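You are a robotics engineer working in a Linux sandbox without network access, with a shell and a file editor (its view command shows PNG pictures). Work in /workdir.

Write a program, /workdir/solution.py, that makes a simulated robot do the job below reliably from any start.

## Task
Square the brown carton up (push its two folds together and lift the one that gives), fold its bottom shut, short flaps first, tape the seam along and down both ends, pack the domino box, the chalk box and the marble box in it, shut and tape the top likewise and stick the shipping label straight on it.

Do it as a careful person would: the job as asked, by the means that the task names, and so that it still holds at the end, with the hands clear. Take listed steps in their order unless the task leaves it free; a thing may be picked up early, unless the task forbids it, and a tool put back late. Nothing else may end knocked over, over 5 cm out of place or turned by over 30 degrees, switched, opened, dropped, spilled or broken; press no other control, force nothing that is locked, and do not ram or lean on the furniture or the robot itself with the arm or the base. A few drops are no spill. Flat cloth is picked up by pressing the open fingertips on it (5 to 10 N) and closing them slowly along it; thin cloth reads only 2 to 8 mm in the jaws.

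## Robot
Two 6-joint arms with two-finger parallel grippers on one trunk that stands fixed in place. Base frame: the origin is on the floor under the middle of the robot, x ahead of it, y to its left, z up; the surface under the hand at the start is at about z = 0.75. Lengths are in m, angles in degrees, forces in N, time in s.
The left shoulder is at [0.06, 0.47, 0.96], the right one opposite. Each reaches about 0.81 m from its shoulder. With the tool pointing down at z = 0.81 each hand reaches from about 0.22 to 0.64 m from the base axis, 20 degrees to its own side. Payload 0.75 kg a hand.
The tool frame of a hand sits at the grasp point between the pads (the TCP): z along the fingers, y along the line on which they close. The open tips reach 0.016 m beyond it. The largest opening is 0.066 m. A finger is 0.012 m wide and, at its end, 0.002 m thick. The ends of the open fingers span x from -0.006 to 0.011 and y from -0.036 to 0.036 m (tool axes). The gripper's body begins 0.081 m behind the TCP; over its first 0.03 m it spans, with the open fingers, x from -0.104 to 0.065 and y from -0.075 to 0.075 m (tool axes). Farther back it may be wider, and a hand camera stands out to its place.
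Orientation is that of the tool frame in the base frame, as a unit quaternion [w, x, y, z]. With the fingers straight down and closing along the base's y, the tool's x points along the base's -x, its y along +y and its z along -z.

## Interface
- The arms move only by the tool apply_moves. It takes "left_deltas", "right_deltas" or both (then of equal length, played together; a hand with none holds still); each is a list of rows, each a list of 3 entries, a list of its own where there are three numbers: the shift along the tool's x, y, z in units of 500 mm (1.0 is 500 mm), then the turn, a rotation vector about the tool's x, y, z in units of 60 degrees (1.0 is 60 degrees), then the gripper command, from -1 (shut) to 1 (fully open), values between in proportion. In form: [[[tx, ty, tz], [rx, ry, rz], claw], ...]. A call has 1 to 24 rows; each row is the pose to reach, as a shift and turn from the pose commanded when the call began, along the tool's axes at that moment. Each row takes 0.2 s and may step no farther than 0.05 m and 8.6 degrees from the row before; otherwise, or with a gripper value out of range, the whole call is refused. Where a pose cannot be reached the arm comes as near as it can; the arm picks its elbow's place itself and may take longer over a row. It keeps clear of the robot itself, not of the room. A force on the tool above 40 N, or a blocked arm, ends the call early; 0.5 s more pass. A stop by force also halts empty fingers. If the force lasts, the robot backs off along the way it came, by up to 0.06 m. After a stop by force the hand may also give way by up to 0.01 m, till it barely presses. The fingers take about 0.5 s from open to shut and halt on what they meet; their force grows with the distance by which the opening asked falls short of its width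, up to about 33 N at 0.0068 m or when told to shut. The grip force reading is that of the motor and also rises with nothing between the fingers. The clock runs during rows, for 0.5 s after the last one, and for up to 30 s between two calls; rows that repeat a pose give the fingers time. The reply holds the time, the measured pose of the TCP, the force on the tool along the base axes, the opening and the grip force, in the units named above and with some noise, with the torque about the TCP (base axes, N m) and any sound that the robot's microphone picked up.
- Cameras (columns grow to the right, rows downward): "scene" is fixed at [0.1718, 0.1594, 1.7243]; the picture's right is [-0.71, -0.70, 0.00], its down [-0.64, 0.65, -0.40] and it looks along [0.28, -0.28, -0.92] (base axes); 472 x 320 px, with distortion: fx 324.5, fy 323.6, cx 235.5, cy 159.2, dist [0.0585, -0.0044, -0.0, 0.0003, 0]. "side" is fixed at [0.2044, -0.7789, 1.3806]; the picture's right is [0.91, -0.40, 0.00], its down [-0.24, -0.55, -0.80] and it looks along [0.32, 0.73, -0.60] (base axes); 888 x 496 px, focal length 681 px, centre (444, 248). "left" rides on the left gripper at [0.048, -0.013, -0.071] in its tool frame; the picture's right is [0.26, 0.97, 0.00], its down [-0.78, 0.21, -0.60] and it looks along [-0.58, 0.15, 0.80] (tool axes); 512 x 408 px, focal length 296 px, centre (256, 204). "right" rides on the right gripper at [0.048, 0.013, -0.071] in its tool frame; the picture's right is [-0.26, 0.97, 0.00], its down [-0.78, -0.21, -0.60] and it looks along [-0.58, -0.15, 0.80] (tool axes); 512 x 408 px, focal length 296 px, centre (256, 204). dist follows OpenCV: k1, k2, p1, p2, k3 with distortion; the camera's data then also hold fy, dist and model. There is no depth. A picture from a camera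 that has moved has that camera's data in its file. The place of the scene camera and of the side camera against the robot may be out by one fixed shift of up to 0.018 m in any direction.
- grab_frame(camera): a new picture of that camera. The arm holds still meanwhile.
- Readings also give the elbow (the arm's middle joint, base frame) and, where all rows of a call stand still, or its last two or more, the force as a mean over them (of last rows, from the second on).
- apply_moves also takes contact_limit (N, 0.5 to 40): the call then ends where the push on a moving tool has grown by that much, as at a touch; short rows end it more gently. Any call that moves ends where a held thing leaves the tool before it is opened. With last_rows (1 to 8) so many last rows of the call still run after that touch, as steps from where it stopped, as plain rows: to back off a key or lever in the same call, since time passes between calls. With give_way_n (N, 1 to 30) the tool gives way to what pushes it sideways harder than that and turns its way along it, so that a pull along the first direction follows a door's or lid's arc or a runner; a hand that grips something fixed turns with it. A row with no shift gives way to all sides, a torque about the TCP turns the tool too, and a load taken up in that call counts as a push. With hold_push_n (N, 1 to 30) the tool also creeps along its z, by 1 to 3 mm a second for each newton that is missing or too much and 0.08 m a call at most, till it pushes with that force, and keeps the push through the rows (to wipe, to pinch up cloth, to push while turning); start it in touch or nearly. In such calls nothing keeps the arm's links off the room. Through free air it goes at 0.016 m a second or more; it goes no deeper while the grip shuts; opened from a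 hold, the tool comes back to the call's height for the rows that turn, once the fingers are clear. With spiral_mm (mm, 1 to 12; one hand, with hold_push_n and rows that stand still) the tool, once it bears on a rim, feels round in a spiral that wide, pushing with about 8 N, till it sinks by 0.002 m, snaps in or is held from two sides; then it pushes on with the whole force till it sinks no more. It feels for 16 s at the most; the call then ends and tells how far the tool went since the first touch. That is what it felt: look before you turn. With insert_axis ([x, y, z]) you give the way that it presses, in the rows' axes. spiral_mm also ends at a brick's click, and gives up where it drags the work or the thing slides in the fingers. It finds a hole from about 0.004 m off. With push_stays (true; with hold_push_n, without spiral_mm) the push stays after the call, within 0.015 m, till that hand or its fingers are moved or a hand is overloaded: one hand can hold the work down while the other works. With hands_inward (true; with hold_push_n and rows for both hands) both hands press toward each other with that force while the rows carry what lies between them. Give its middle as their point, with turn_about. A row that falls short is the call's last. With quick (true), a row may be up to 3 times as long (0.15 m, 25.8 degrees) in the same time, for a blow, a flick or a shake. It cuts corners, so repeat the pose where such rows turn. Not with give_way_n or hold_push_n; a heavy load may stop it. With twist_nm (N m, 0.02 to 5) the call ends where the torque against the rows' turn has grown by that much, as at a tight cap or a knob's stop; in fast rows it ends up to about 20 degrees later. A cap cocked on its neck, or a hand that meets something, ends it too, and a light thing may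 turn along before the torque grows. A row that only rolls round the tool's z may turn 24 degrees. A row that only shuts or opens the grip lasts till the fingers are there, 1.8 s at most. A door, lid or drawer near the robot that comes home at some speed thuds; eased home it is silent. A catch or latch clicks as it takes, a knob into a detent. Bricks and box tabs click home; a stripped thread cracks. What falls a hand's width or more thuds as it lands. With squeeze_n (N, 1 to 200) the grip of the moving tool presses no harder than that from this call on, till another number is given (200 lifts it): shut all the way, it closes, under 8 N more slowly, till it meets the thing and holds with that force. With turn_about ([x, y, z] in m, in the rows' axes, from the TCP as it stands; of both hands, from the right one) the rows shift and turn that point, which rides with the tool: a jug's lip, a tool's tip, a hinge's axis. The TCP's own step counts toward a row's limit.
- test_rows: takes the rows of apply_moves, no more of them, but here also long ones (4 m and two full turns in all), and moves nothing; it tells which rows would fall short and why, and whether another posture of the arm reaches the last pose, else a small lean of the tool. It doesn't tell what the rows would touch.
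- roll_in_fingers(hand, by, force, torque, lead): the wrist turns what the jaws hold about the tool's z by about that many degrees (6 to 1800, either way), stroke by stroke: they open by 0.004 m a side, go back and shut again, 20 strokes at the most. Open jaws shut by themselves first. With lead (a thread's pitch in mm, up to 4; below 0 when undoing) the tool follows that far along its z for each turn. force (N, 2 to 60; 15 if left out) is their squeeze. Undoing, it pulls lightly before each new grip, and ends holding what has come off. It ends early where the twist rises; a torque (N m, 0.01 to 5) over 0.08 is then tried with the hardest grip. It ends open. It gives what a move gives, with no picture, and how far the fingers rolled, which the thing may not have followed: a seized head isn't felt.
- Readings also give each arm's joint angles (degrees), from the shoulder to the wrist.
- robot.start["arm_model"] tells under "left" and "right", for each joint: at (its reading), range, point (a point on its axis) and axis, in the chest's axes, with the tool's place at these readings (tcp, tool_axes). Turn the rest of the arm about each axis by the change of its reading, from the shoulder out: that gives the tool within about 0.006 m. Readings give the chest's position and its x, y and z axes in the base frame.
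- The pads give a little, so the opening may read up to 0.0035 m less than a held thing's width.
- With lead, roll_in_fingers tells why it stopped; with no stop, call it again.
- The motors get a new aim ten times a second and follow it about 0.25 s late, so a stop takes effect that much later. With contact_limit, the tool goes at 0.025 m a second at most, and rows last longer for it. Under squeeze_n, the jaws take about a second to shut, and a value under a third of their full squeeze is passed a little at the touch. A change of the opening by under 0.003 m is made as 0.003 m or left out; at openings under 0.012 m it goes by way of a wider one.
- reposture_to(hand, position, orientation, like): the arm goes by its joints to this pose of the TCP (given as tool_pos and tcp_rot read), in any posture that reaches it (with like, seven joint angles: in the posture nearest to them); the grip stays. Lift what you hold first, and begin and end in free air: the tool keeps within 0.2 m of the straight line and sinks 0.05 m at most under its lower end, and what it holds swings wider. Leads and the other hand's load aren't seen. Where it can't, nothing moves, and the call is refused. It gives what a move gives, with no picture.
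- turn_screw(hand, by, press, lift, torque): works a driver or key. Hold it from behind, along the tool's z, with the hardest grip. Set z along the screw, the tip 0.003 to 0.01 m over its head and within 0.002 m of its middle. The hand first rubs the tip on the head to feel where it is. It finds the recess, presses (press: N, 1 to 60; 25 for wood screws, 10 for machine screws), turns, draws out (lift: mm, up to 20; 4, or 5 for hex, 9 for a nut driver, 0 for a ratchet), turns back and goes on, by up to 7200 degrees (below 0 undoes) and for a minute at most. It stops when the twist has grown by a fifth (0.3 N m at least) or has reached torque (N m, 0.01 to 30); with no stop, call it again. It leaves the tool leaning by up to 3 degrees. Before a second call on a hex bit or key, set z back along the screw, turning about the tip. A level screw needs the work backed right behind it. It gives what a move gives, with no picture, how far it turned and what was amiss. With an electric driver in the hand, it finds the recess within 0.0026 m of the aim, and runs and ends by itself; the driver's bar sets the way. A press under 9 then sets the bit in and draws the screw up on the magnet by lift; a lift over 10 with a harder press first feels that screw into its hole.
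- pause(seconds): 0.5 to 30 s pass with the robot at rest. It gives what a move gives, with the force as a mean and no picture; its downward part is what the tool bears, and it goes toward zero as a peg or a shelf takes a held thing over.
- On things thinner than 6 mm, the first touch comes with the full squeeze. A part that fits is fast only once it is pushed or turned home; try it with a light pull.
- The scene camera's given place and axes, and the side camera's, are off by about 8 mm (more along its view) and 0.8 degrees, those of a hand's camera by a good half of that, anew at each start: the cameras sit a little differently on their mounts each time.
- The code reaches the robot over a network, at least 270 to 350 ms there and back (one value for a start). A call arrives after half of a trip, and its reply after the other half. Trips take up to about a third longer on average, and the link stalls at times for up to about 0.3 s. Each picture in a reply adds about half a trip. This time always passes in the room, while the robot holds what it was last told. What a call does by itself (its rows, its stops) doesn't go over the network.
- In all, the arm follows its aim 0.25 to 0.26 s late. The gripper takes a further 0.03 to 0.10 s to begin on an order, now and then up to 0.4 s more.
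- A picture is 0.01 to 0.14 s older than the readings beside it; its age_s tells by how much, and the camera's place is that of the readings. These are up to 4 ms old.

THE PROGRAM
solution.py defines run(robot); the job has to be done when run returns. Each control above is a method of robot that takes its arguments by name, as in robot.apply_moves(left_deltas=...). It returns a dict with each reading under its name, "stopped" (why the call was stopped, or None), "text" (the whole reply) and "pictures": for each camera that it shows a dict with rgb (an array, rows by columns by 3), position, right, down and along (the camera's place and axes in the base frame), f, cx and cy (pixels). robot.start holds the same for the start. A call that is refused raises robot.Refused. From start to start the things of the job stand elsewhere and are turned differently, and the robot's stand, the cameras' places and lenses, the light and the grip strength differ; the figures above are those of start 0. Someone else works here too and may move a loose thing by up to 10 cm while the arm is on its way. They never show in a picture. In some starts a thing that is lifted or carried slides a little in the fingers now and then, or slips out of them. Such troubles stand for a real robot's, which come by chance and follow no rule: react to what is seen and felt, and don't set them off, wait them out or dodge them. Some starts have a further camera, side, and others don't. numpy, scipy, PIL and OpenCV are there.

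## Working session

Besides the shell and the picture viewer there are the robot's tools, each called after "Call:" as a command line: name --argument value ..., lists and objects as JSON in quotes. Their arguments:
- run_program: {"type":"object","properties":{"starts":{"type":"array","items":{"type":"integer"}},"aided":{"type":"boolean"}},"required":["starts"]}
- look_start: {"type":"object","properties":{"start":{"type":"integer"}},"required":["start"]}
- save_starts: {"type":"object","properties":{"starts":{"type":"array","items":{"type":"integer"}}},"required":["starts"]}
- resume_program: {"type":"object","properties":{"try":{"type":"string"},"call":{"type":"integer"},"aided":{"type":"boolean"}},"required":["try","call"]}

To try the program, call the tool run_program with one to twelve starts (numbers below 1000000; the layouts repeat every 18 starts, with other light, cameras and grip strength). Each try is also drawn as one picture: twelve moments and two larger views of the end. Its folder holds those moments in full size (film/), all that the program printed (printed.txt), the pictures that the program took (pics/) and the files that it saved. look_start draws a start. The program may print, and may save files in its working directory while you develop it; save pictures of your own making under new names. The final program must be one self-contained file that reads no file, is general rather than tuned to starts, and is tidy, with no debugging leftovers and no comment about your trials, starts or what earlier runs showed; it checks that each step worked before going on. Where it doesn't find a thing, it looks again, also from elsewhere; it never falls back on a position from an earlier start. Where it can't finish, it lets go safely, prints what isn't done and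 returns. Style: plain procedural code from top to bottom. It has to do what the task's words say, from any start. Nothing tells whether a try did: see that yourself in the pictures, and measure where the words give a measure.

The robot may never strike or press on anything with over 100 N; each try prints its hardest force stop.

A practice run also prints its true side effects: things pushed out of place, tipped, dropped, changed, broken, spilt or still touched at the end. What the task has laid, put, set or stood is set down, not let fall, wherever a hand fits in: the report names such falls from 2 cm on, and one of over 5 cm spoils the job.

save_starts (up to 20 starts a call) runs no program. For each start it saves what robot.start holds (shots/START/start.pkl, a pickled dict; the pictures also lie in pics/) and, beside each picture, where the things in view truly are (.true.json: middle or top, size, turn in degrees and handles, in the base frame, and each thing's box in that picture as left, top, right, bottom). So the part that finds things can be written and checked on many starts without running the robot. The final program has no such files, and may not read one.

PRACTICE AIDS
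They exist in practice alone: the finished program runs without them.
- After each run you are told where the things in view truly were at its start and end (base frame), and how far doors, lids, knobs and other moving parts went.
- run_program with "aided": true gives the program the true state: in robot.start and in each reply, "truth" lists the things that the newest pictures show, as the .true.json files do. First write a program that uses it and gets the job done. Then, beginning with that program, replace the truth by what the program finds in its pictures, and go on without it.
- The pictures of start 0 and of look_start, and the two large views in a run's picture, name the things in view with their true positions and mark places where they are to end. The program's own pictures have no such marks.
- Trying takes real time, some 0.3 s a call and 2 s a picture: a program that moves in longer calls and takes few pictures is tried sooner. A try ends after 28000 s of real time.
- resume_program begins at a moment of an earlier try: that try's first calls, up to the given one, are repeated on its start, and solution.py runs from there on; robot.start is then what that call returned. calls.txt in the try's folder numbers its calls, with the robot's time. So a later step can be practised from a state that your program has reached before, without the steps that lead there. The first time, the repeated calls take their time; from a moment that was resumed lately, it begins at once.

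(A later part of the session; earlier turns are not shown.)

```bash
cd /workdir; cat src/a_base.py src/b_calib.py src/c_room.py
```

```text
from itertools import groupby, product

import cv2
import numpy as np
from scipy.sparse.csgraph import dijkstra
from scipy.spatial.distance import cdist
from scipy.spatial.transform import Rotation

HANDS = ('left', 'right')
X, Y, Z = np.eye(3)
S = {}          # what is known: the robot, its last readings, its calibration, the things


class Failed(Exception):
    """A step of the job that could not be done."""


def check(condition, complaint):
    if not condition:
        raise Failed(complaint)


# ---------------------------------------------------------------- geometry

def sind(a):
    return np.sin(np.radians(a))


def cosd(a):
    return np.cos(np.radians(a))


def norm(v):
    return float(np.linalg.norm(v))


def unit(v):
    return np.asarray(v, float) / norm(v)


def ramp(x, a, b):
    """Goes from 0 at a to 1 at b."""
    return np.clip((x - a) / (b - a), 0, 1)


def wrap(a, period=360):
    return (a + period / 2) % period - period / 2


def heading(a):
    return np.array([cosd(a), sind(a), 0.0])


def yaw_of(v):
    return float(np.degrees(np.arctan2(v[1], v[0])))


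def turn(degrees):
    """Rotation matrix of a rotation vector in degrees."""
    return cv2.Rodrigues(np.radians(np.array(degrees, float)))[0]


def turn_of(R):
    return np.degrees(Rotation.from_matrix(R).as_rotvec())


def axes_zy(z, y):
    """Tool axes with the fingers along z, closing as near along y as can be."""
    z = unit(z)
    y = unit(y - z * np.dot(y, z))
    return np.column_stack([np.cross(y, z), y, z])


def axes_zx(z, x):
    z = unit(z)
    x = unit(x - z * np.dot(x, z))
    return np.column_stack([x, np.cross(z, x), z])


def placed(point, R, offset):
    """The tool pose that brings the tool's point `offset` to `point`."""
    return point - R @ np.asarray(offset, float), R


def shifted(target, by):
    """A pose with its grip, shifted and without any push."""
    return (target[0] + by, *target[1:3])


def backed(target, far, width=0.04):
    """A pose drawn back along the fingers, with these open."""
    return target[0] - target[1][:, 2] * far, target[1], claw(width)


# ---------------------------------------------------------------- the arms

LIMITS = np.array([[-175, 175], [-104, 70], [2, 178], [-175, 175], [-105, 126], [-175, 175]], float)
STIFFNESS = np.array([3.7, 3.7, 3.7, 0.9, 1.7, 0.18])      # N m for a degree
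UPPER, FORE, HAND, BEND = 0.30594, 0.3, 0.1997, 11.31
SIDE = {'left': -1, 'right': 1}
OTHER = {'left': 'right', 'right': 'left'}
TIP = 0.016


def about_z(a):
    c, s = cosd(a), sind(a)
    return np.array([[c, -s, 0], [s, c, 0], [0, 0, 1.0]])


def about_y(a):
    c, s = cosd(a), sind(a)
    return np.array([[c, 0, s], [0, 1.0, 0], [-s, 0, c]])


def shoulder(hand):
    return np.array([0.06, -SIDE[hand] * 0.47, 0.96])


def links(hand, q):
    """Elbow, wrist, TCP and tool axes at the joint angles q."""
    s = SIDE[hand]
    A = about_z(s * q[0])
    B = A @ about_y(q[1] + q[2])
    R = B @ about_z(s * q[3]) @ about_y(q[4]) @ about_z(s * q[5])
    elbow = shoulder(hand) + A @ about_y(q[1] + BEND)[:, 2] * UPPER
    wrist = elbow + B[:, 2] * FORE
    return elbow, wrist, wrist + R[:, 2] * HAND, R


def forward(hand, q):
    return links(hand, q)[2:]


def inverse(hand, p, R, near=None, margin=0.0):
    """Joint angles for a tool pose, in the posture nearest to `near`; None if there are none."""
    s = SIDE[hand]
    d = p - R[:, 2] * HAND - shoulder(hand)
    reach = norm(d)
    if not 0.1 < reach < UPPER + FORE - 0.002 - margin * 0.002:
        return None
    azimuth = yaw_of(d)
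    down = np.degrees(np.arccos(d[2] / reach))
    q2 = down - BEND - np.degrees(np.arccos((UPPER ** 2 + reach ** 2 - FORE ** 2) / (2 * UPPER * reach)))
    pitch = down + np.degrees(np.arccos((FORE ** 2 + reach ** 2 - UPPER ** 2) / (2 * FORE * reach)))
    W = (about_z(azimuth) @ about_y(pitch)).T @ R
    found = []
    for f in (1, -1):
        q = np.array([s * azimuth, q2, pitch - q2, s * yaw_of(f * W[:, 2]),
                      f * np.degrees(np.arccos(np.clip(W[2, 2], -1, 1))), s * yaw_of([-f * W[2, 0], f * W[2, 1]])])
        if (q >= LIMITS[:, 0] + margin).all() and (q <= LIMITS[:, 1] - margin).all():
            found.append(q)
    near = np.array([30, 0, 90, 0, 90, 0]) if near is None else near
    return min(found, key=lambda q: np.abs(q - near).sum()) if found else None


def read_pose(hand):
    w, x, y, z = S['read'][hand + '_tcp_rot']
    return np.array(S['read'][hand + '_tool_pos']), Rotation.from_quat([x, y, z, w]).as_matrix()


def read_joints(hand):
    coarse = np.delete(S['read'][hand + '_joint angles'], 2)
    fine = inverse(hand, *read_pose(hand), near=coarse)
    return coarse if fine is None or np.abs(fine - coarse).max() > 0.5 else fine


def joints(hand):
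    """The true joint angles: the readings plus their calibrated offsets."""
    return read_joints(hand) + S[hand]['offset']


def pose(hand):
    return forward(hand, joints(hand))


def aim(hand):
    """What the hand was last told: position, axes, grip and push."""
    return (*forward(hand, S[hand]['aim']), S[hand]['grip'], S[hand]['push'])


def gap(hand):
    return S['read'][hand + '_finger_gap']


def claw(width):
    return float(np.clip(2 * width / 0.066 - 1, -1, 1))


def call(name, **arguments):
    reply = getattr(S['robot'], name)(**arguments)
    if 'time' in reply:
        S['read'] = reply
        S['heard'] += ''.join(line for line in reply['text'].split('\n') if line.startswith('heard'))
    return reply


def trailing(hand, q, way):
    """How far the soft joints stay behind their command when they move in the senses `way`."""
    elbow, wrist, tcp, _ = links(hand, q)
    out = heading(SIDE[hand] * q[0])
    load = 9.81 * np.dot(0.85 * elbow + 0.99 * wrist + 0.36 * tcp - 2.2 * shoulder(hand), out)
    friction = np.array([0.17, 0.1 + 0.16 * load, 0.32, 0.23, 0.29, 0.23]) * S[hand]['friction']
    return friction * way + np.array([0, -0.06 - 0.17 * load, -0.5, 0.05, 0.12, 0])


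def yielding(hand, q, forces):
    """How far the soft joints give way where the hand exerts forces: a list of (force, its point in tool axes)."""
    elbow, wrist, tcp, R = links(hand, q)
    s = SIDE[hand]
    across, fore = about_z(s * q[0])[:, 1], unit(wrist - elbow)
    axes = np.array([s * Z, across, across, s * fore, turn(fore * s * q[3]) @ across, s * R[:, 2]])
    origins = np.array([shoulder(hand), shoulder(hand), elbow, wrist, wrist, wrist])
    return sum((axes * np.cross(tcp + R @ point - origins, force)).sum(1) for force, point in forces) / STIFFNESS


def reposture(hand, q, command):
    """Have the robot take an arm to the joint angles q, at which its tool reads as `command`."""
    call('reposture_to', hand=hand, position=command[0].tolist(), like=np.insert(q - S[hand]['offset'], 2, 0).tolist(),
         orientation=np.roll(Rotation.from_matrix(command[1]).as_quat(), 1).tolist())
    S[hand].update(command=command, aim=q, way=np.zeros(6), push=np.zeros(3))


def sync(hand):
    """Command the pose where the arm stands, so that the commanded pose is known exactly."""
    try:
        reposture(hand, joints(hand), read_pose(hand))
    except S['robot'].Refused:
        S[hand].update(command=read_pose(hand), aim=joints(hand), way=np.zeros(6), push=np.zeros(3))


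def rows_of(hand, commands):
    p0, R0 = S[hand]['command']
    return [[(R0.T @ (p - p0) / 0.5).tolist(), (turn_of(R0.T @ R) / 60).tolist(), float(g)] for p, R, g in commands]


def empty(hand):
    """Note that a hand holds nothing and pushes with its fingertips."""
    S[hand].update(point=np.array([0, 0, TIP]), weight=(np.zeros(3), np.zeros(3)), load=None)


def idle(hand):
    return S[hand]['load'] is None and not S[hand]['push'].any()


def play(tracks, **options):
    """Run lists of (true joint angles, grip, push) for one or both arms. False if the robot stopped early."""
    commands = {hand: [] for hand in tracks}
    last = {hand: S[hand]['command'] for hand in tracks}
    for hand in tracks:
        S[hand]['aim'] = joints(hand)
    for k in range(max(len(track) for track in tracks.values())):
        goal, parts = {}, 1
        for hand, track in tracks.items():
            q, grip, push = track[min(k, len(track) - 1)]
            arm = S[hand]
            arm['way'] = np.clip(arm['way'] + (q - arm['aim']) / 0.25, -1, 1)
            arm.update(aim=q, grip=grip, push=push)
            given = yielding(hand, q, [(push, arm['point']), arm['weight']])
            p, R = forward(hand, q - arm['offset'] + trailing(hand, q, arm['way']) + given)
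            goal[hand] = p, turn_of(last[hand][1].T @ R)
            parts = max(parts, int(norm(p - last[hand][0]) / 0.049) + 1, int(norm(goal[hand][1]) / 8.4) + 1)
        for hand, (p, spin) in goal.items():
            p0, R0 = last[hand]
            commands[hand] += [(p0 + (p - p0) * i / parts, R0 @ turn(spin * i / parts), S[hand]['grip'])
                               for i in range(1, parts + 1)]
            last[hand] = commands[hand][-1][:2]
    for k in range(0, len(commands[hand]), 24):
        reply = call('apply_moves', **{h + '_deltas': rows_of(h, c[k:k + 24]) for h, c in commands.items()}, **options)
        for hand in tracks:
            S[hand]['command'] = commands[hand][k:k + 24][-1][:2]
        if reply['stopped'] or 'out of reach' in reply['text']:
            pressing = {h: [(S[h]['aim'], S[h]['grip'], S[h]['push'])] for h in HANDS if h not in tracks and S[h]['push'].any()}
            for hand in HANDS:
                sync(hand)
            if pressing:
                play(pressing)
            return False
    return True


def track_of(hand, poses):
    """Joint angles, grip and push along a list of (position, axes[, grip[, push]])."""
    q, grip, track = S[hand]['aim'], S[hand]['grip'], []
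    for target in poses:
        q, before = inverse(hand, target[0], target[1], near=q), q
        if q is None or (track and np.abs(q - before).max() > 60):
            raise Failed(f'the {hand} hand cannot reach {np.round(target[0], 3)}')
        grip = target[2] if len(target) > 2 else grip
        track.append((q, grip, target[3] if len(target) > 3 else np.zeros(3)))
    return track


def follow(hold=0, left=None, right=None, **options):
    """Move along lists of poses, one for each row."""
    lists = {hand: poses for hand, poses in zip(HANDS, (left, right)) if poses}
    return play({hand: track_of(hand, poses + poses[-1:] * hold) for hand, poses in lists.items()}, **options)


def between(a, b, count):
    """Poses from a to b. The grip is b's from the first; a push grows or fades on the way."""
    spin = turn_of(a[1].T @ b[1])
    pushes = [end[3] if len(end) > 3 else np.zeros(3) for end in (a, b)]
    return [(a[0] + (b[0] - a[0]) * f, a[1] @ turn(spin * f), *b[2:3],
             *([pushes[0] + (pushes[1] - pushes[0]) * f] if len(b) > 2 else [])) for f in np.arange(1, count + 1) / count]


def rows_needed(a, b, step):
    return int(max(norm(b[0] - a[0]) / step, norm(turn_of(a[1].T @ b[1])) / min(7, step * 250))) + 1


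def move(left=None, right=None, step=0.035, **options):
    """Move one or both tools in a straight line to (position, axes[, grip])."""
    goals = {hand: goal for hand, goal in zip(HANDS, (left, right)) if goal is not None}
    count = max(rows_needed(aim(hand), goal, step) for hand, goal in goals.items())
    return follow(**{hand: between(aim(hand), goal, count) for hand, goal in goals.items()}, **options)


def shift(hand, by, push=None, **options):
    p, R, grip, _ = aim(hand)
    return move(**{hand: (p + by, R, grip, np.zeros(3) if push is None else push)}, **options)


def sweep(poses_at, a, b, step, **options):
    """Move along the poses that a function gives by hand, for values from a to b."""
    poses = [poses_at(value) for value in np.linspace(a, b, int(abs(b - a) / step + 0.99) + 1)[1:]]
    return follow(**{hand: [both[hand] for both in poses] for hand in poses[0]}, **options)


def move_exactly(step=0.004, **goals):
    """Move to poses in free air and make up for what the arms fall short. Gives that extra way by hand."""
    extra = {hand: np.zeros(3) for hand in goals}
    for _ in range(3):
        move(**{hand: shifted(goal, extra[hand]) for hand, goal in goals.items()}, step=step, hold=1)
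        misses = {hand: goal[0] - pose(hand)[0] for hand, goal in goals.items()}
        if max(map(norm, misses.values())) < 0.0012:
            break
        extra = {hand: np.clip(extra[hand] + 0.7 * misses[hand], -0.006, 0.006) for hand in goals}
    return extra


def set_grip(hand, grip, hold=2, **options):
    return play({hand: [(S[hand]['aim'], grip, S[hand]['push'])] * (1 + hold)}, **options)


def joint_track(hand, way, grip, step):
    """Rows that lead by the joints through a list of joint angles."""
    track, grip = [], S[hand]['grip'] if grip is None else grip
    for a, b in zip([S[hand]['aim'], *way], way):
        poses = [forward(hand, q) for q in np.linspace(a, b, 11)]
        count = 10 * max(max(norm(m[0] - n[0]) / step, norm(turn_of(m[1].T @ n[1])) / (190 * step))
                         for m, n in zip(poses, poses[1:]))
        count = int(max(count, np.abs(b - a).max() / 12)) + 1
        track += [(q, grip, np.zeros(3)) for q in np.linspace(a, b, count + 1)[1:]]
    return track


def swing_joints(hand, way, grip=None, step=0.04):
    """Move by the joints through a list of joint angles. Rows cannot turn the wrist over, so the robot does that."""
    for flipped, part in groupby(way, lambda q: q[4] < 0):
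        part = list(part)
        if flipped != (S[hand]['aim'][4] < 0):
            try:
                reposture(hand, part[0], forward(hand, part[0] - S[hand]['offset']))
            except S['robot'].Refused:
                return False
        if not play({hand: joint_track(hand, part, grip, step)}):
            return False
    return True


def carry(hand, poses):
    """Move along poses with something in the hand, going on after a stop. False if it has been lost."""
    for _ in range(3):
        if follow(**{hand: poses}, hold=1) or gap(hand) < 0.001:
            break
        poses = poses[int(np.argmin([rows_needed(aim(hand), target, 0.004) for target in poses])):]
    return gap(hand) >= 0.001


# ---------------------------------------------------------------- cameras and their calibration

SURVEY = {
    'left': [[67, 0, 110, -21, 75, 52], [67, -5, 112, -21, 53, 111], [38, 30, 58, 7, 93, 89],
             [0, 19, 117, 78, 80, 24], [33, 6, 128, 97, 45, 23], [-9, 8, 131, 79, 69, -12],
             [38, 29, 65, 18, 89, -50], [18, 15, 82, 14, 88, -94], [72, 0, 109, -34, 90, -26]],
    'right': [[39, 21, 68, 5, 102, 79], [56, 8, 102, -24, 70, 96], [53, -16, 121, 26, 43, 61],
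              [72, 6, 117, -42, 93, 9], [71, 8, 119, -56, 70, -5], [24, 19, 83, 14, 80, -82],
              [37, 34, 45, 3, 115, -58], [-2, 26, 107, 72, 85, -4], [-19, -6, 133, 56, 65, 3]]}


def begin(robot):
    S.update(robot=robot, read=robot.start, table=0.75, things={}, heard='')
< truncated lines 393-422 >
...R_ROOT]) + [0, shot['gap'] / 2, 0]
    elbow, wrist, p2, R2 = links(other, shot['other'] + S[other]['offset'])
    ball = 0.05 * np.vstack([np.eye(3), -np.eye(3)])
    points = p2 + gripper_points(0.05) @ R2.T
    shot['masks'] = [p + finger @ R.T, p + finger * [1, -1, 1] @ R.T, points[:2 * len(FINGER)], points[2 * len(FINGER):],
                     np.vstack([wrist + ball, elbow + ball])]
    shot['masks'] += [at + S[h]['load'] @ axes.T for h, at, axes in ((hand, p, R), (other, p2, R2)) if S[h]['load'] is not None]
    return shot


def project(shot, points):
    local = (np.asarray(points, float) - shot['p']) @ shot['R']
    return shot['c'] + shot['f'] * local[..., :2] / np.maximum(local[..., 2:], 1e-3)


def rays(shot, pixels):
    flat = (np.asarray(pixels, float) - shot['c']) / shot['f']
    return np.concatenate([flat, np.ones(flat.shape[:-1] + (1,))], -1) @ shot['R'].T


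def on_level(shot, pixels, z):
    d = rays(shot, pixels)
    return shot['p'] + d * ((z - shot['p'][2]) / np.minimum(d[..., 2], -1e-3))[..., None]


def feature_tracks(shots):
    """Spots of texture seen in three or more pictures: picture index, spot index, pixel, first guess of the spots."""
    sift = cv2.SIFT_create(2500, contrastThreshold=0.01)
    found = []
    for shot in shots:
        keys, words = sift.detectAndCompute(cv2.cvtColor(shot['rgb'], cv2.COLOR_RGB2GRAY), None)
        pixels = np.array([key.pt for key in keys]) - 0.25
        spots = on_level(shot, pixels, 0.76)
        keep = (spots[:, 0] > 0.15) & (spots[:, 0] < 1.0) & (np.abs(spots[:, 1]) < 0.7)
        found.append((pixels[keep], words[keep], spots[keep]))
    group = {}
    for i, (pa, wa, sa) in enumerate(found):
        for j, (pb, wb, sb) in enumerate(found[:i]):
            pairs = np.array([(m[0].queryIdx, m[0].trainIdx) for m in cv2.BFMatcher().knnMatch(wa, wb, k=2)
                              if len(m) == 2 and m[0].distance < 0.78 * m[1].distance], int).reshape(-1, 2)
            a, b = pairs.T
            pairs = pairs[(np.linalg.norm(sa[a] - sb[b], axis=1) < 0.13) & (np.linalg.norm(pa[a] - pb[b], axis=1) > 4)]
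            if len(pairs) < 12:
                continue
            _, good = cv2.findEssentialMat((pa[pairs[:, 0]] - shots[i]['c']) / shots[i]['f'],
                                           (pb[pairs[:, 1]] - shots[j]['c']) / shots[j]['f'],
                                           np.eye(3), cv2.RANSAC, 0.999, 1 / shots[i]['f'])
            if good is not None and (good > 0).sum() >= 12:
                for a, b in pairs[good.ravel() > 0]:
                    joined = group.get((i, a), {(i, a)}) | group.get((j, b), {(j, b)})
                    group.update({member: joined for member in joined})
    tracks = sorted({tuple(sorted(t)) for t in group.values() if len(t) >= 3 and len({i for i, _ in t}) == len(t)})
    if len(tracks) < 60:
        raise Failed('too little texture on the table to calibrate the arms')
    return (np.array([i for t in tracks for i, _ in t]), np.array([n for n, t in enumerate(tracks) for _ in t]),
            np.array([found[i][0][k] for t in tracks for i, k in t]),
            np.array([np.median([found[i][2][k] for i, k in t], axis=0) for t in tracks]))


def corrected(hand, x):
    """Joint offsets and camera mount of one hand out of the vector of both hands' corrections."""
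    x = x[:12] if hand == 'left' else x[12:]
    return x[:6], (S[hand]['mount'][0] + x[6:9] / 1000, S[hand]['mount'][1] @ turn(x[9:]))


def adjust(shots, tracks):
    """Bundle adjustment of the joint offsets, the camera mounts and the spots."""
    view, spot, pixels, first = tracks
    spread = np.array([2, 1, 1, 4, 2, 4, 5, 5, 5, 0.5, 0.5, 0.5] * 2)
    centre, focal = np.array([s['c'] for s in shots])[view], np.array([s['f'] for s in shots])[view, None]

    def misses(x, spots):
        fixes = {hand: corrected(hand, x) for hand in HANDS}
        places = [camera_pose(s['hand'], s['q'] + fixes[s['hand']][0], fixes[s['hand']][1]) for s in shots]
        local = np.einsum('nij,ni->nj', np.array([R for _, R in places])[view],
                          spots[spot] - np.array([p for p, _ in places])[view])
        return centre + focal * local[:, :2] / local[:, 2:] - pixels

    x, spots = np.zeros(24), first.copy()
    for k in range(24):
        r = misses(x, spots)
        weight = 2 / np.sqrt(1 + (r ** 2).sum(1) / max(0.7, 30 * 0.75 ** k) ** 2)[:, None, None]
        Jx = np.stack([(misses(x + d, spots) - r) / 1e-4 for d in np.eye(24) * 1e-4], -1) * weight
        Js = np.stack([(misses(x, spots + d) - r) / 1e-6 for d in np.eye(3) * 1e-6], -1) * weight
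        hold = 1 / (0.03 if k < 6 else 0.2) ** 2
        D, B, g = np.tile(np.eye(3) * hold, (len(spots), 1, 1)), np.zeros((len(spots), 3, 24)), (spots - first) * hold
        np.add.at(D, spot, np.einsum('nki,nkj->nij', Js, Js))
        np.add.at(B, spot, np.einsum('nki,nkj->nij', Js, Jx))
        np.add.at(g, spot, np.einsum('nki,nk->ni', Js, r * weight[..., 0]))
        D = np.linalg.inv(D)
        A = np.einsum('nki,nkj->ij', Jx, Jx) + np.diag(spread ** -2) - np.einsum('nki,nkj->ij', B, D @ B)
        step = -np.linalg.solve(A, np.einsum('nki,nk->i', Jx, r * weight[..., 0]) + x / spread ** 2
                                - np.einsum('nki,nk->i', D @ B, g))
        x = x + step
        spots = spots - np.einsum('nij,nj->ni', D, g + B @ step)
    if np.median(np.linalg.norm(misses(x, spots), axis=1)) > 1.2:
        raise Failed('the pictures do not agree, so the arms are not calibrated')
    return x


def calibrate():
    """Look at the table from many sides and work out the true joint angles and camera places."""
    shots, lags = [], {hand: [] for hand in HANDS}
    for k in range(len(SURVEY['left'])):
        play({hand: joint_track(hand, [np.array(SURVEY[hand][k], float)], 1.0, 0.04) for hand in HANDS})
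        call('pause', seconds=0.5)
        for hand in HANDS:
            arm = S[hand]
            lags[hand].append((trailing(hand, arm['aim'], arm['way']) - trailing(hand, arm['aim'], 0 * arm['way']),
                               arm['aim'] - joints(hand)))
            shots.append(picture(hand))
    x = adjust(shots, feature_tracks(shots))
    for hand in HANDS:
        arm = S[hand]
        given, short = np.moveaxis(np.array(lags[hand]), 1, 0)
        arm['friction'] = 1 + (given * short).sum(0) / ((given ** 2).sum(0) + 0.4)
        arm['offset'], arm['mount'] = corrected(hand, x)
        arm['aim'] = arm['aim'] + arm['offset']
    for shot in shots[-2:]:
        free = free_view(dict(situated(shot), masks=shot['masks'][:2]))
        S[shot['hand']]['view'] = dict(f=shot['f'], c=shot['c'], free=free)
    return [situated(shot) for shot in shots]


# ---------------------------------------------------------------- room to move

def block(centre, size, R=np.eye(3)):
    return np.array(centre, float), R, np.array(size, float) / 2


def outline(low, high, spacing=0.022):
    """Points along the edges of a box."""
    lines = [np.linspace(a, b, int(abs(b - a) / spacing) + 2) for a, b in zip(low, high)]
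    grid = np.stack(np.meshgrid(*lines, indexing='ij'), -1).reshape(-1, 3)
    return grid[((grid == np.array(low)) | (grid == np.array(high))).sum(1) >= 2]


TRUNK = [block([-0.07, 0, 0.80], [0.52, 1.4, 0.08]), block([0, 0, 1.3], [0.07, 0.07, 1.0])]
HOUSING = np.vstack([outline([-0.017, -0.075, -0.097], [0.017, 0.075, -0.078]),
                     outline([0.02, -0.03, -0.092], [0.068, 0.03, -0.068]),
                     outline([-0.104, -0.026, -0.14], [-0.035, 0.026, -0.09]),
                     outline([-0.035, -0.028, -0.24], [0.028, 0.028, -0.1], 0.035)])
FINGER = np.array([[x, y, z] for z, xs, ys in ((0.016, (-0.003, 0.008), (0.002,)), (-0.003, (-0.01, 0.013), (0, 0.01)),
                                               (-0.022, (-0.018, 0.019), (0, 0.018)), (-0.04, (-0.025, 0.025), (0.005, 0.025)),
                                               (-0.06, (-0.025, 0.025), (0.005, 0.03))) for x in xs for y in ys])
FINGER_ROOT = np.array([[-0.03, 0.0, -0.085], [-0.03, 0.05, -0.085], [0.02, 0.04, -0.05]])
PARKED = {'left': np.array([25.0, -25, 125, 0, 75, 20]), 'right': np.array([25.0, -25, 125, 0, 75, 20])}


def gripper_points(width):
    finger = FINGER + [0, width / 2, 0]
    return np.vstack([finger, finger * [1, -1, 1], HOUSING])


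def body(hand, q, grip=None):
    """Points on a hand, its forearm and what it holds, with a radius for each."""
    elbow, wrist, p, R = links(hand, q)
    points = gripper_points(gap(hand) if grip is None else (grip + 1) * 0.033)
    points = p + (points if S[hand]['load'] is None else np.vstack([points, S[hand]['load']])) @ R.T
    return np.vstack([points, np.linspace(wrist, elbow, 9)]), np.r_[np.zeros(len(points)), np.full(9, 0.045)]


def room(*without):
    """The blocks of everything known to stand around."""
    boxes = TRUNK + [block([0.7, 0, S['table'] - 0.05], [1.2, 2, 0.1])] * ('table' not in without)
    return boxes + [box for name in S['things'] if name not in without for box in shape_at(name)[1]]


def clearance(solid, boxes):
    """The smallest distance of a body from the blocks; below zero where it is in one."""
    centres, axes, halves = map(np.array, zip(*boxes))
    d = np.abs((solid[0] - centres[:, None]) @ axes) - halves[:, None]
    return float((np.linalg.norm(np.maximum(d, 0), axis=-1) + np.minimum(d.max(-1), 0) - solid[1]).min())


def apart(a, b):
    return float((cdist(a[0], b[0]) - a[1][:, None] - b[1]).min())


def joint_way(hand, poses, first):
    """Joint angles along the poses, beginning in the posture nearest to `first`; None where there is no such way."""
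    way, q = [], first
    for target in poses:
        q = inverse(hand, target[0], target[1], near=q, margin=4)
        if q is None or (way and np.abs(q - way[-1]).max() > 110):
            return None
        way.append(q)
    return np.array(way)


def ease(way):
    """Degrees that a way keeps from the joints' ends and from a straight wrist or elbow."""
    return float(min((way - LIMITS[:, 0]).min(), (LIMITS[:, 1] - way).min(), np.abs(way[:, 4]).min() - 12,
                     way[:, 2].min() - 25))


def postures(hand, poses):
    """The ways along the poses with the wrist bent either way."""
    ways = {bend: joint_way(hand, poses, np.array([0, 0, 0, 0, 900 * bend, 0])) for bend in (1, -1)}
    return [way for bend, way in ways.items() if way is not None and (bend * way[:, 4] > 12).all()]


def effort(a, b):
    """About the seconds that it takes from one set of joint angles to another."""
    return np.linalg.norm((a - b) * [1.4, 1.4, 1.2, 0.7, 0.9, 0.7], axis=-1) / 40


def rate(hand, poses, boxes, wanted=0.02):
    """The best posture for a list of poses: what speaks against it (infinite if it cannot be done), and its joint angles."""
    best = np.inf, None
    for way in postures(hand, poses):
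        free = min(clearance(body(hand, q, target[2] if len(target) > 2 else None), boxes) for q, target in zip(way, poses))
        cost = (4 * ramp(ease(way), 16, -8) ** 2 + 6 * max(0, 1 - free / wanted) ** 2 + 0.04 * effort(way[0], S[hand]['aim'])
                + 0.2 * (way[0, 4] * S[hand]['aim'][4] < 0))
        if free > 0 and cost < best[0]:
            best = cost, way
    return best


def choose(hand, options, poses_of, boxes, wanted=0.02):
    """Out of (cost, option) pairs the option whose poses suit the arm best, with its joint angles."""
    best = np.inf, None, None
    for price, option in sorted(options, key=lambda pair: pair[0]):
        if price < best[0]:
            cost, way = rate(hand, poses_of(option), boxes, wanted)
            best = min(best, (price + cost, option, way), key=lambda entry: entry[0])
    if best[2] is None:
        raise Failed(f'the {hand} arm has no room or no reach')
    return best[1:]


def route(hand, goal, grip):
    """Joint angles to pass on a free way to the goal; None if there is none. The wrist flips only by itself."""
    start, boxes, other = S[hand]['aim'], room(), body(OTHER[hand], joints(OTHER[hand]))

    def free(q):
        solid = body(hand, q, grip)
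        return min(clearance(solid, boxes), apart(solid, other) - 0.01)

    def passable(a, b):
        return all(free(q) > min(0.03, *(room_there + 0.05 * effort(q, end) for end, room_there in ends)) - 0.004
                   for q in np.linspace(a, b, int(effort(a, b) * 14) + 2))

    ends, nodes, flips = [(q, free(q)) for q in (start, goal)], [start, goal], []
    if start[4] * goal[4] > 0 and passable(start, goal):
        return [goal]
    for q in (start, goal):
        p, R = forward(hand, q)
        nodes += [inverse(hand, p + by * far, R, q, 6) for by in (Z, -R[:, 2], Z - R[:, 2]) for far in (0.05, 0.11)]
    nodes = nodes[:2] + [q for q in nodes[2:] if q is not None and abs(q[4]) > 16]
    random = np.random.default_rng(0)
    for k in range(500):
        q = start + (goal - start) * random.uniform() + random.normal([0, -15, 5, 0, 0, 0], 12 + k / 15)
        q = np.clip(q, LIMITS[:, 0] + 12, LIMITS[:, 1] - 12)
        q[4] = 18 if start[4] * goal[4] < 0 and k % 2 else q[4]
        if len(nodes) < 120 and abs(q[4]) >= 18 and q[2] > 35 and free(q) > 0.04:
            flips += [len(nodes)] if q[4] == 18 else []
            nodes += [q, q * [1, 1, 1, 1, -1, 1]] if q[4] == 18 else [q]
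    nodes = np.array(nodes)
    cost = np.where(nodes[:, None, 4] * nodes[:, 4] > 0, effort(nodes[:, None], nodes) + 0.3, 0)
    for k in flips:
        cost[k, k + 1] = cost[k + 1, k] = 1
    passed = set()
    for _ in range(600):
        before, path = dijkstra(cost, indices=0, return_predecessors=True)[1], [1]
        if before[1] < 0:
            return None
        while path[0]:
            path.insert(0, before[path[0]])
        for a, b in zip(path, path[1:]):
            if (a, b) not in passed and not passable(nodes[a], nodes[b]):
                cost[a, b] = cost[b, a] = 0
                break
            passed.add((a, b))
        else:
            return list(nodes[path[1:]])


def travel(hand, goal, grip=None):
    """Take an arm to the joint angles `goal`, clear of everything known. An idle other arm may have to give way."""
    other = OTHER[hand]
    for _ in range(3):
        way = route(hand, goal, grip)
        if way is None and idle(other):
            swing_joints(other, route(other, PARKED[other], None) or [])
            way = route(hand, goal, grip)
        check(way, f'the {hand} arm finds no free way')
        if swing_joints(hand, way, grip) and np.abs(joints(hand) - goal).max() < 12:
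            return
        sync(hand)
    raise Failed(f'the {hand} arm is held up on its way')


def park(hand):
    travel(hand, PARKED[hand])


def make_room(hand, way):
    """Park the other arm if it stands idle near the way of this one."""
    other = body(OTHER[hand], joints(OTHER[hand]))
    if idle(OTHER[hand]) and min(apart(body(hand, q), other) for q in way) < 0.05:
        park(OTHER[hand])
```

```bash
cd /workdir; cat src/j_tape.py
```

```text
# ---------------------------------------------------------------- taping

GRIP = np.array([-0.083, -0.0255, 0.023])       # where the lying gun is gripped
NOSE = np.array([0.104, -0.067, 0])             # the corner on which it is tipped up
GUN_MIDDLE = np.array([-0.01, -0.017, 0.029])
GUN_WAY = [np.array(q, float) for q in ((-10, -12, 122, 90, 55, 130), (0, -12, 102, 0, 16, 0), (0, -12, 102, 0, -16, 0),
                                        (0, -12, 105, -85, -40, 88))]       # turns the wrist over while the gun hangs
GUN_LEAN = 7        # the hand leans on the handle so that its camera sees the handle's end
GUN_EDGES = np.concatenate([        # what that camera sees of the held gun: the roll, the handle and its foot
    ring_edges((0.0017, 0.0029, 0.052), 0.0554, 14, 165, 240), ring_edges((0.0017, 0.0029, 0.052), 0.039, 8, 165, 230),
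    ring_edges((0.0017, 0.0029, 0.048), 0.0382, 7, 165, 225),
    line_edges((-0.075, -0.0141, 0.04), (-0.188, -0.0141, 0.04), piece=0.009),
    line_edges((-0.1, -0.0352, 0.03), (-0.175, -0.0352, 0.03), piece=0.011),
    line_edges((-0.1906, -0.0175, 0.0415), (-0.1906, -0.0335, 0.0415), piece=0.004),
    line_edges((-0.0568, -0.0135, 0.012), (-0.0568, -0.0355, 0.012), piece=0.005)])
END, TOP = LONG + CARD + 0.012, HIGH + 0.014       # the roller's middle on an end wall and on the top


def gun_axes(tilt, t):
    """The axes of the upright gun whose nose points down and by `tilt` toward t, the way that it tapes."""
    return axes_zx(np.cross(Z, t), t * sind(tilt) - Z * cosd(tilt))


def gun_in_hand(x):
    """The gun's place in the right hand when its handle is shifted by x[:3] and turned by x[3:] in the jaws."""
    R = turn(x[3:]) @ np.diag([1.0, -1, -1])
    return x[:3] - R @ GRIP, R


def hold_gun(x):
    """Note how the gun sits in the right hand."""
    p, R = gun_in_hand(x)
    S['right'].update(held=(p, R), point=p + R @ ROLLER, load=p + SHAPES['gun'][0][::3, 0] @ R.T)


def see_gun(aside=0.0):
    """See how the hanging gun has slid and swung in the jaws. The roller is then led `aside` to the left of its line."""
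    def model(x):
        at, axes = gun_in_hand(x)
        return moved((GUN_EDGES, []), p + R @ at, R @ axes)

    check(gap('right') > 0.015, 'the gun has slipped out of the hand')
    shot = dict(still_picture('right'), masks=[])
    p, R = shot['tool']
    fits = [refine([shot], model, (slide, -0.0005, deep, -1.5, GUN_LEAN - swung, 0), (0.0004, 0.0001, 0.0003, 0.2, 0.3, 0.15),
                   blurs=(4, 2.5, 1.6, 1)) for slide, deep, swung in product((-0.001, 0.004, 0.01, 0.017), (-0.002, 0.001), (0, 3, 6))]
    x = max(fits, key=lambda fit: fit[2])[0]
    hold_gun(np.array([x[0], 0, x[2] + 0.004 - aside, 0, x[4], 0]))


def with_gun(spot, point, axes):
    """The right hand's pose that brings a spot of the gun to a point."""
    p, R = S['right']['held']
    return (*placed(point, axes @ R.T, p + R @ spot), -1.0)


def tipping(x, roll, swing):
    """The right hand's poses from the gun lying at x to the gun in the air. It is too heavy to be lifted level."""
    flat, t = about_z(x[YAW]), heading(x[YAW] + 180 - swing)
    first, last, nose = flat @ turn(X * roll), gun_axes(-62, t), x[:3] + flat @ NOSE
    poses = [with_gun(GRIP, x[:3] + flat @ GRIP, first)]
    for _, axes in between((nose, first), (nose, last), 16):
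        poses.append(with_gun(NOSE, nose + Z * 0.01 * np.sqrt(1 - axes[2, 2] ** 2), axes))
    return poses + between(poses[-1], with_gun(NOSE, nose + Z * 0.15, gun_axes(-72, t)), 6)


def take_gun():
    """Pick the gun up and bring it over the table's far side. Gives where it lay and how it was taken."""
    def poses_of(option):
        poses = tipping(S['things']['gun'], *option)
        return [backed(poses[0], 0.1, 0.05)] + poses[::2]

    gripped = np.r_[np.zeros(4), GUN_LEAN, 0]
    options = [(abs(roll) / 20 + abs(swing - 30) / 60, (roll, swing)) for roll in (0, 6, 11) for swing in (0, 15, 30, 45)]
    for _ in range(4):
        S['right']['held'] = gun_in_hand(gripped)
        option = reach_for('gun', 'right', lambda: options, poses_of)
        move(right=poses_of(option)[0])
        x = S['things'].pop('gun')
        poses = tipping(x, *option)
        move(right=(*poses[0][:2], claw(0.05)), step=0.02, hold=1)
        set_grip('right', -1, hold=4, squeeze_n=200)
        hold_gun(gripped)
        if 0.015 < gap('right') < 0.028 and carry('right', poses[1:17]):
            S['right']['weight'] = Z * 4.5, S['right']['held'][1] @ (GUN_MIDDLE - GRIP)
            if carry('right', poses[17:]):
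                swing_joints('right', GUN_WAY)
                return x, option
        empty('right')
        set_grip('right', claw(0.05))
        move(right=backed(aim('right'), 0.08, 0.05))
        S['things']['gun'] = x
        find('gun')
    raise Failed('the gun cannot be picked up')


def put_gun_back(x, option):
    swing_joints('right', GUN_WAY[::-1])
    poses = tipping(x, *option)[::-1]
    swing_joints('right', [inverse('right', *poses[0][:2], near=GUN_WAY[0])])
    follow(right=poses[1:7])
    empty('right')
    follow(right=poses[7:], hold=1)
    set_grip('right', claw(0.05), hold=3)
    S['things']['gun'] = x
    move(right=backed(poses[-1], 0.1, 0.05))


def rolling(near, up, tilt, push=0 * Z):
    """The right hand's pose with the gun's roller at this place from the carton's middle."""
    middle, t, _ = seam()
    return (*with_gun(ROLLER, middle + t * near + Z * up, gun_axes(tilt, t)), push)


def start_tape():
    """Press the roller on the far end and roll it up. The tape takes only over the seam's line; False if it is not heard to."""
    t = seam()[1]
    swing_joints('right', [inverse('right', *rolling(-END - 0.025, 0.13, 10)[:2], near=GUN_WAY[-1])])
    for aside in (0, -0.008, 0.008):
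        see_gun(aside)
        move(right=rolling(-END - 0.014, -0.005, 14), step=0.02, hold=1)
        S['heard'] = ''
        move(right=rolling(-END, -0.005, 14, t * 8), step=0.003, hold=2)
        move(right=rolling(-END, TOP - 0.012, 14, t * 8), step=0.006)
        S['heard'] = S['heard'].rpartition('snap')[2]
        if 'rip' in S['heard']:
            return True
        move(right=rolling(-END - 0.02, TOP, 14), step=0.006)
    return False


def cut_tape():
    """Roll down the near end and tip the gun till its blade cuts."""
    t = seam()[1]
    move(right=rolling(END + 0.008, TOP - 0.004, -54), step=0.004)
    move(right=rolling(END + 0.006, TOP - 0.026, -54), step=0.004)
    move(right=rolling(END, TOP - 0.026, -54, -t * 10), step=0.003)
    move(right=rolling(END, -0.008, -54, -t * 10), step=0.006, hold=1)
    S['heard'] = S['heard'].rpartition('rip')[2]
    for tilt in (-48, -42, -36, -30, -24):
        if 'snap' not in S['heard']:
            move(right=rolling(END, -0.008, tilt, -t * 9), step=0.006, hold=1)
    move(right=rolling(END + 0.03, 0, -30), step=0.006, hold=1)
    move(right=rolling(END + 0.01, 0.12, -25))


def lay_tape():
    """Roll the tape up the far end, along the seam and down the near end. The left hand lets go once the tape holds."""
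    _, t, w = seam()
    if start_tape():
        for target in (rolling(-END + 0.004, TOP + 0.006, 14, t * 6), rolling(-END + 0.034, TOP + 0.003, 12),
                       rolling(-END + 0.034, TOP, 8, -Z * 7)):
            move(right=target, step=0.004)
        move(right=rolling(-0.025, TOP, -20, -Z * 8), step=0.008)
    if 'rip' not in S['heard'] or 'snap' in S['heard']:
        return shift('right', Z * 0.1)
    lift_off('left', Z * 0.05 + w * 0.06 + t * 0.02)
    press('left', [pressing(0, 0.06, R) for R in from_left((9, 20, 32, -5), (49, 57))])
    move(right=rolling(0.06, TOP, -45, -Z * 9), step=0.008)
    move(right=rolling(END - 0.012, TOP, -56, -Z * 8), step=0.008, hold=1)
    cut_tape()
    lift_off('left', Z * 0.1 + w * 0.1)
    park('left')


def tape_shown(shots, points, normal):
    """How much deeper the colour is at points of the seam's line, on both its sides, than on the card beside them."""
    spots = points[:, None, None] + np.outer((-0.052, -0.044, -0.007, 0.007, 0.044, 0.052), seam()[2])[:, None]
    best = np.full(len(points), -np.inf)
    for shot in shots:
        level, pixels = np.log(cv2.blur(shot['rgb'], (3, 3)).astype(np.float32) + 10), project(shot, spots[:, :, 0])
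        depth = sample(level[..., 0] - level[..., 2], pixels)[..., 0]
        seen = sample(free_view(shot), pixels).min((1, 2)) * (unit(shot['p'] - points.mean(0)) @ normal > 0.25)
        best = np.maximum(best, np.where(seen > 0, depth[:, 2:4].min(1) - np.median(depth[:, [0, 1, 4, 5]], 1), -np.inf))
    return best


def taped():
    """Whether the tape lies on all of the seam and down both ends."""
    shots = see_carton()
    middle, t, w = seam()
    shown = []
    for hand, out in (('left', t), ('right', -t)):
        points = middle + out * (LONG + CARD) + np.outer((0.022, 0.03, 0.038), Z)
        shots.append(look(hand, np.vstack([points - w * 0.06, points + w * 0.06]), 0.25, 50, out))
        shown.append(tape_shown(shots, points, out))
    shown.append(tape_shown(shots, middle + Z * (HIGH + 0.002) + np.outer(np.linspace(-0.1, 0.1, 21), t), Z))
    return (np.concatenate(shown) > 0.12).all()


def close_end():
    """Fold the carton's upper end shut and tape it."""
    fold_short_flaps()
    fold_long_flaps()
    for _ in range(4):
        if not S['left']['push'].any():
            hold_seam()
        see_carton(['right'])
        taken = take_gun()
        try:
            lay_tape()
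        finally:
            put_gun_back(*taken)
        if not S['left']['push'].any() and taped():
            return
    raise Failed('the tape does not lie along all of the seam')
```

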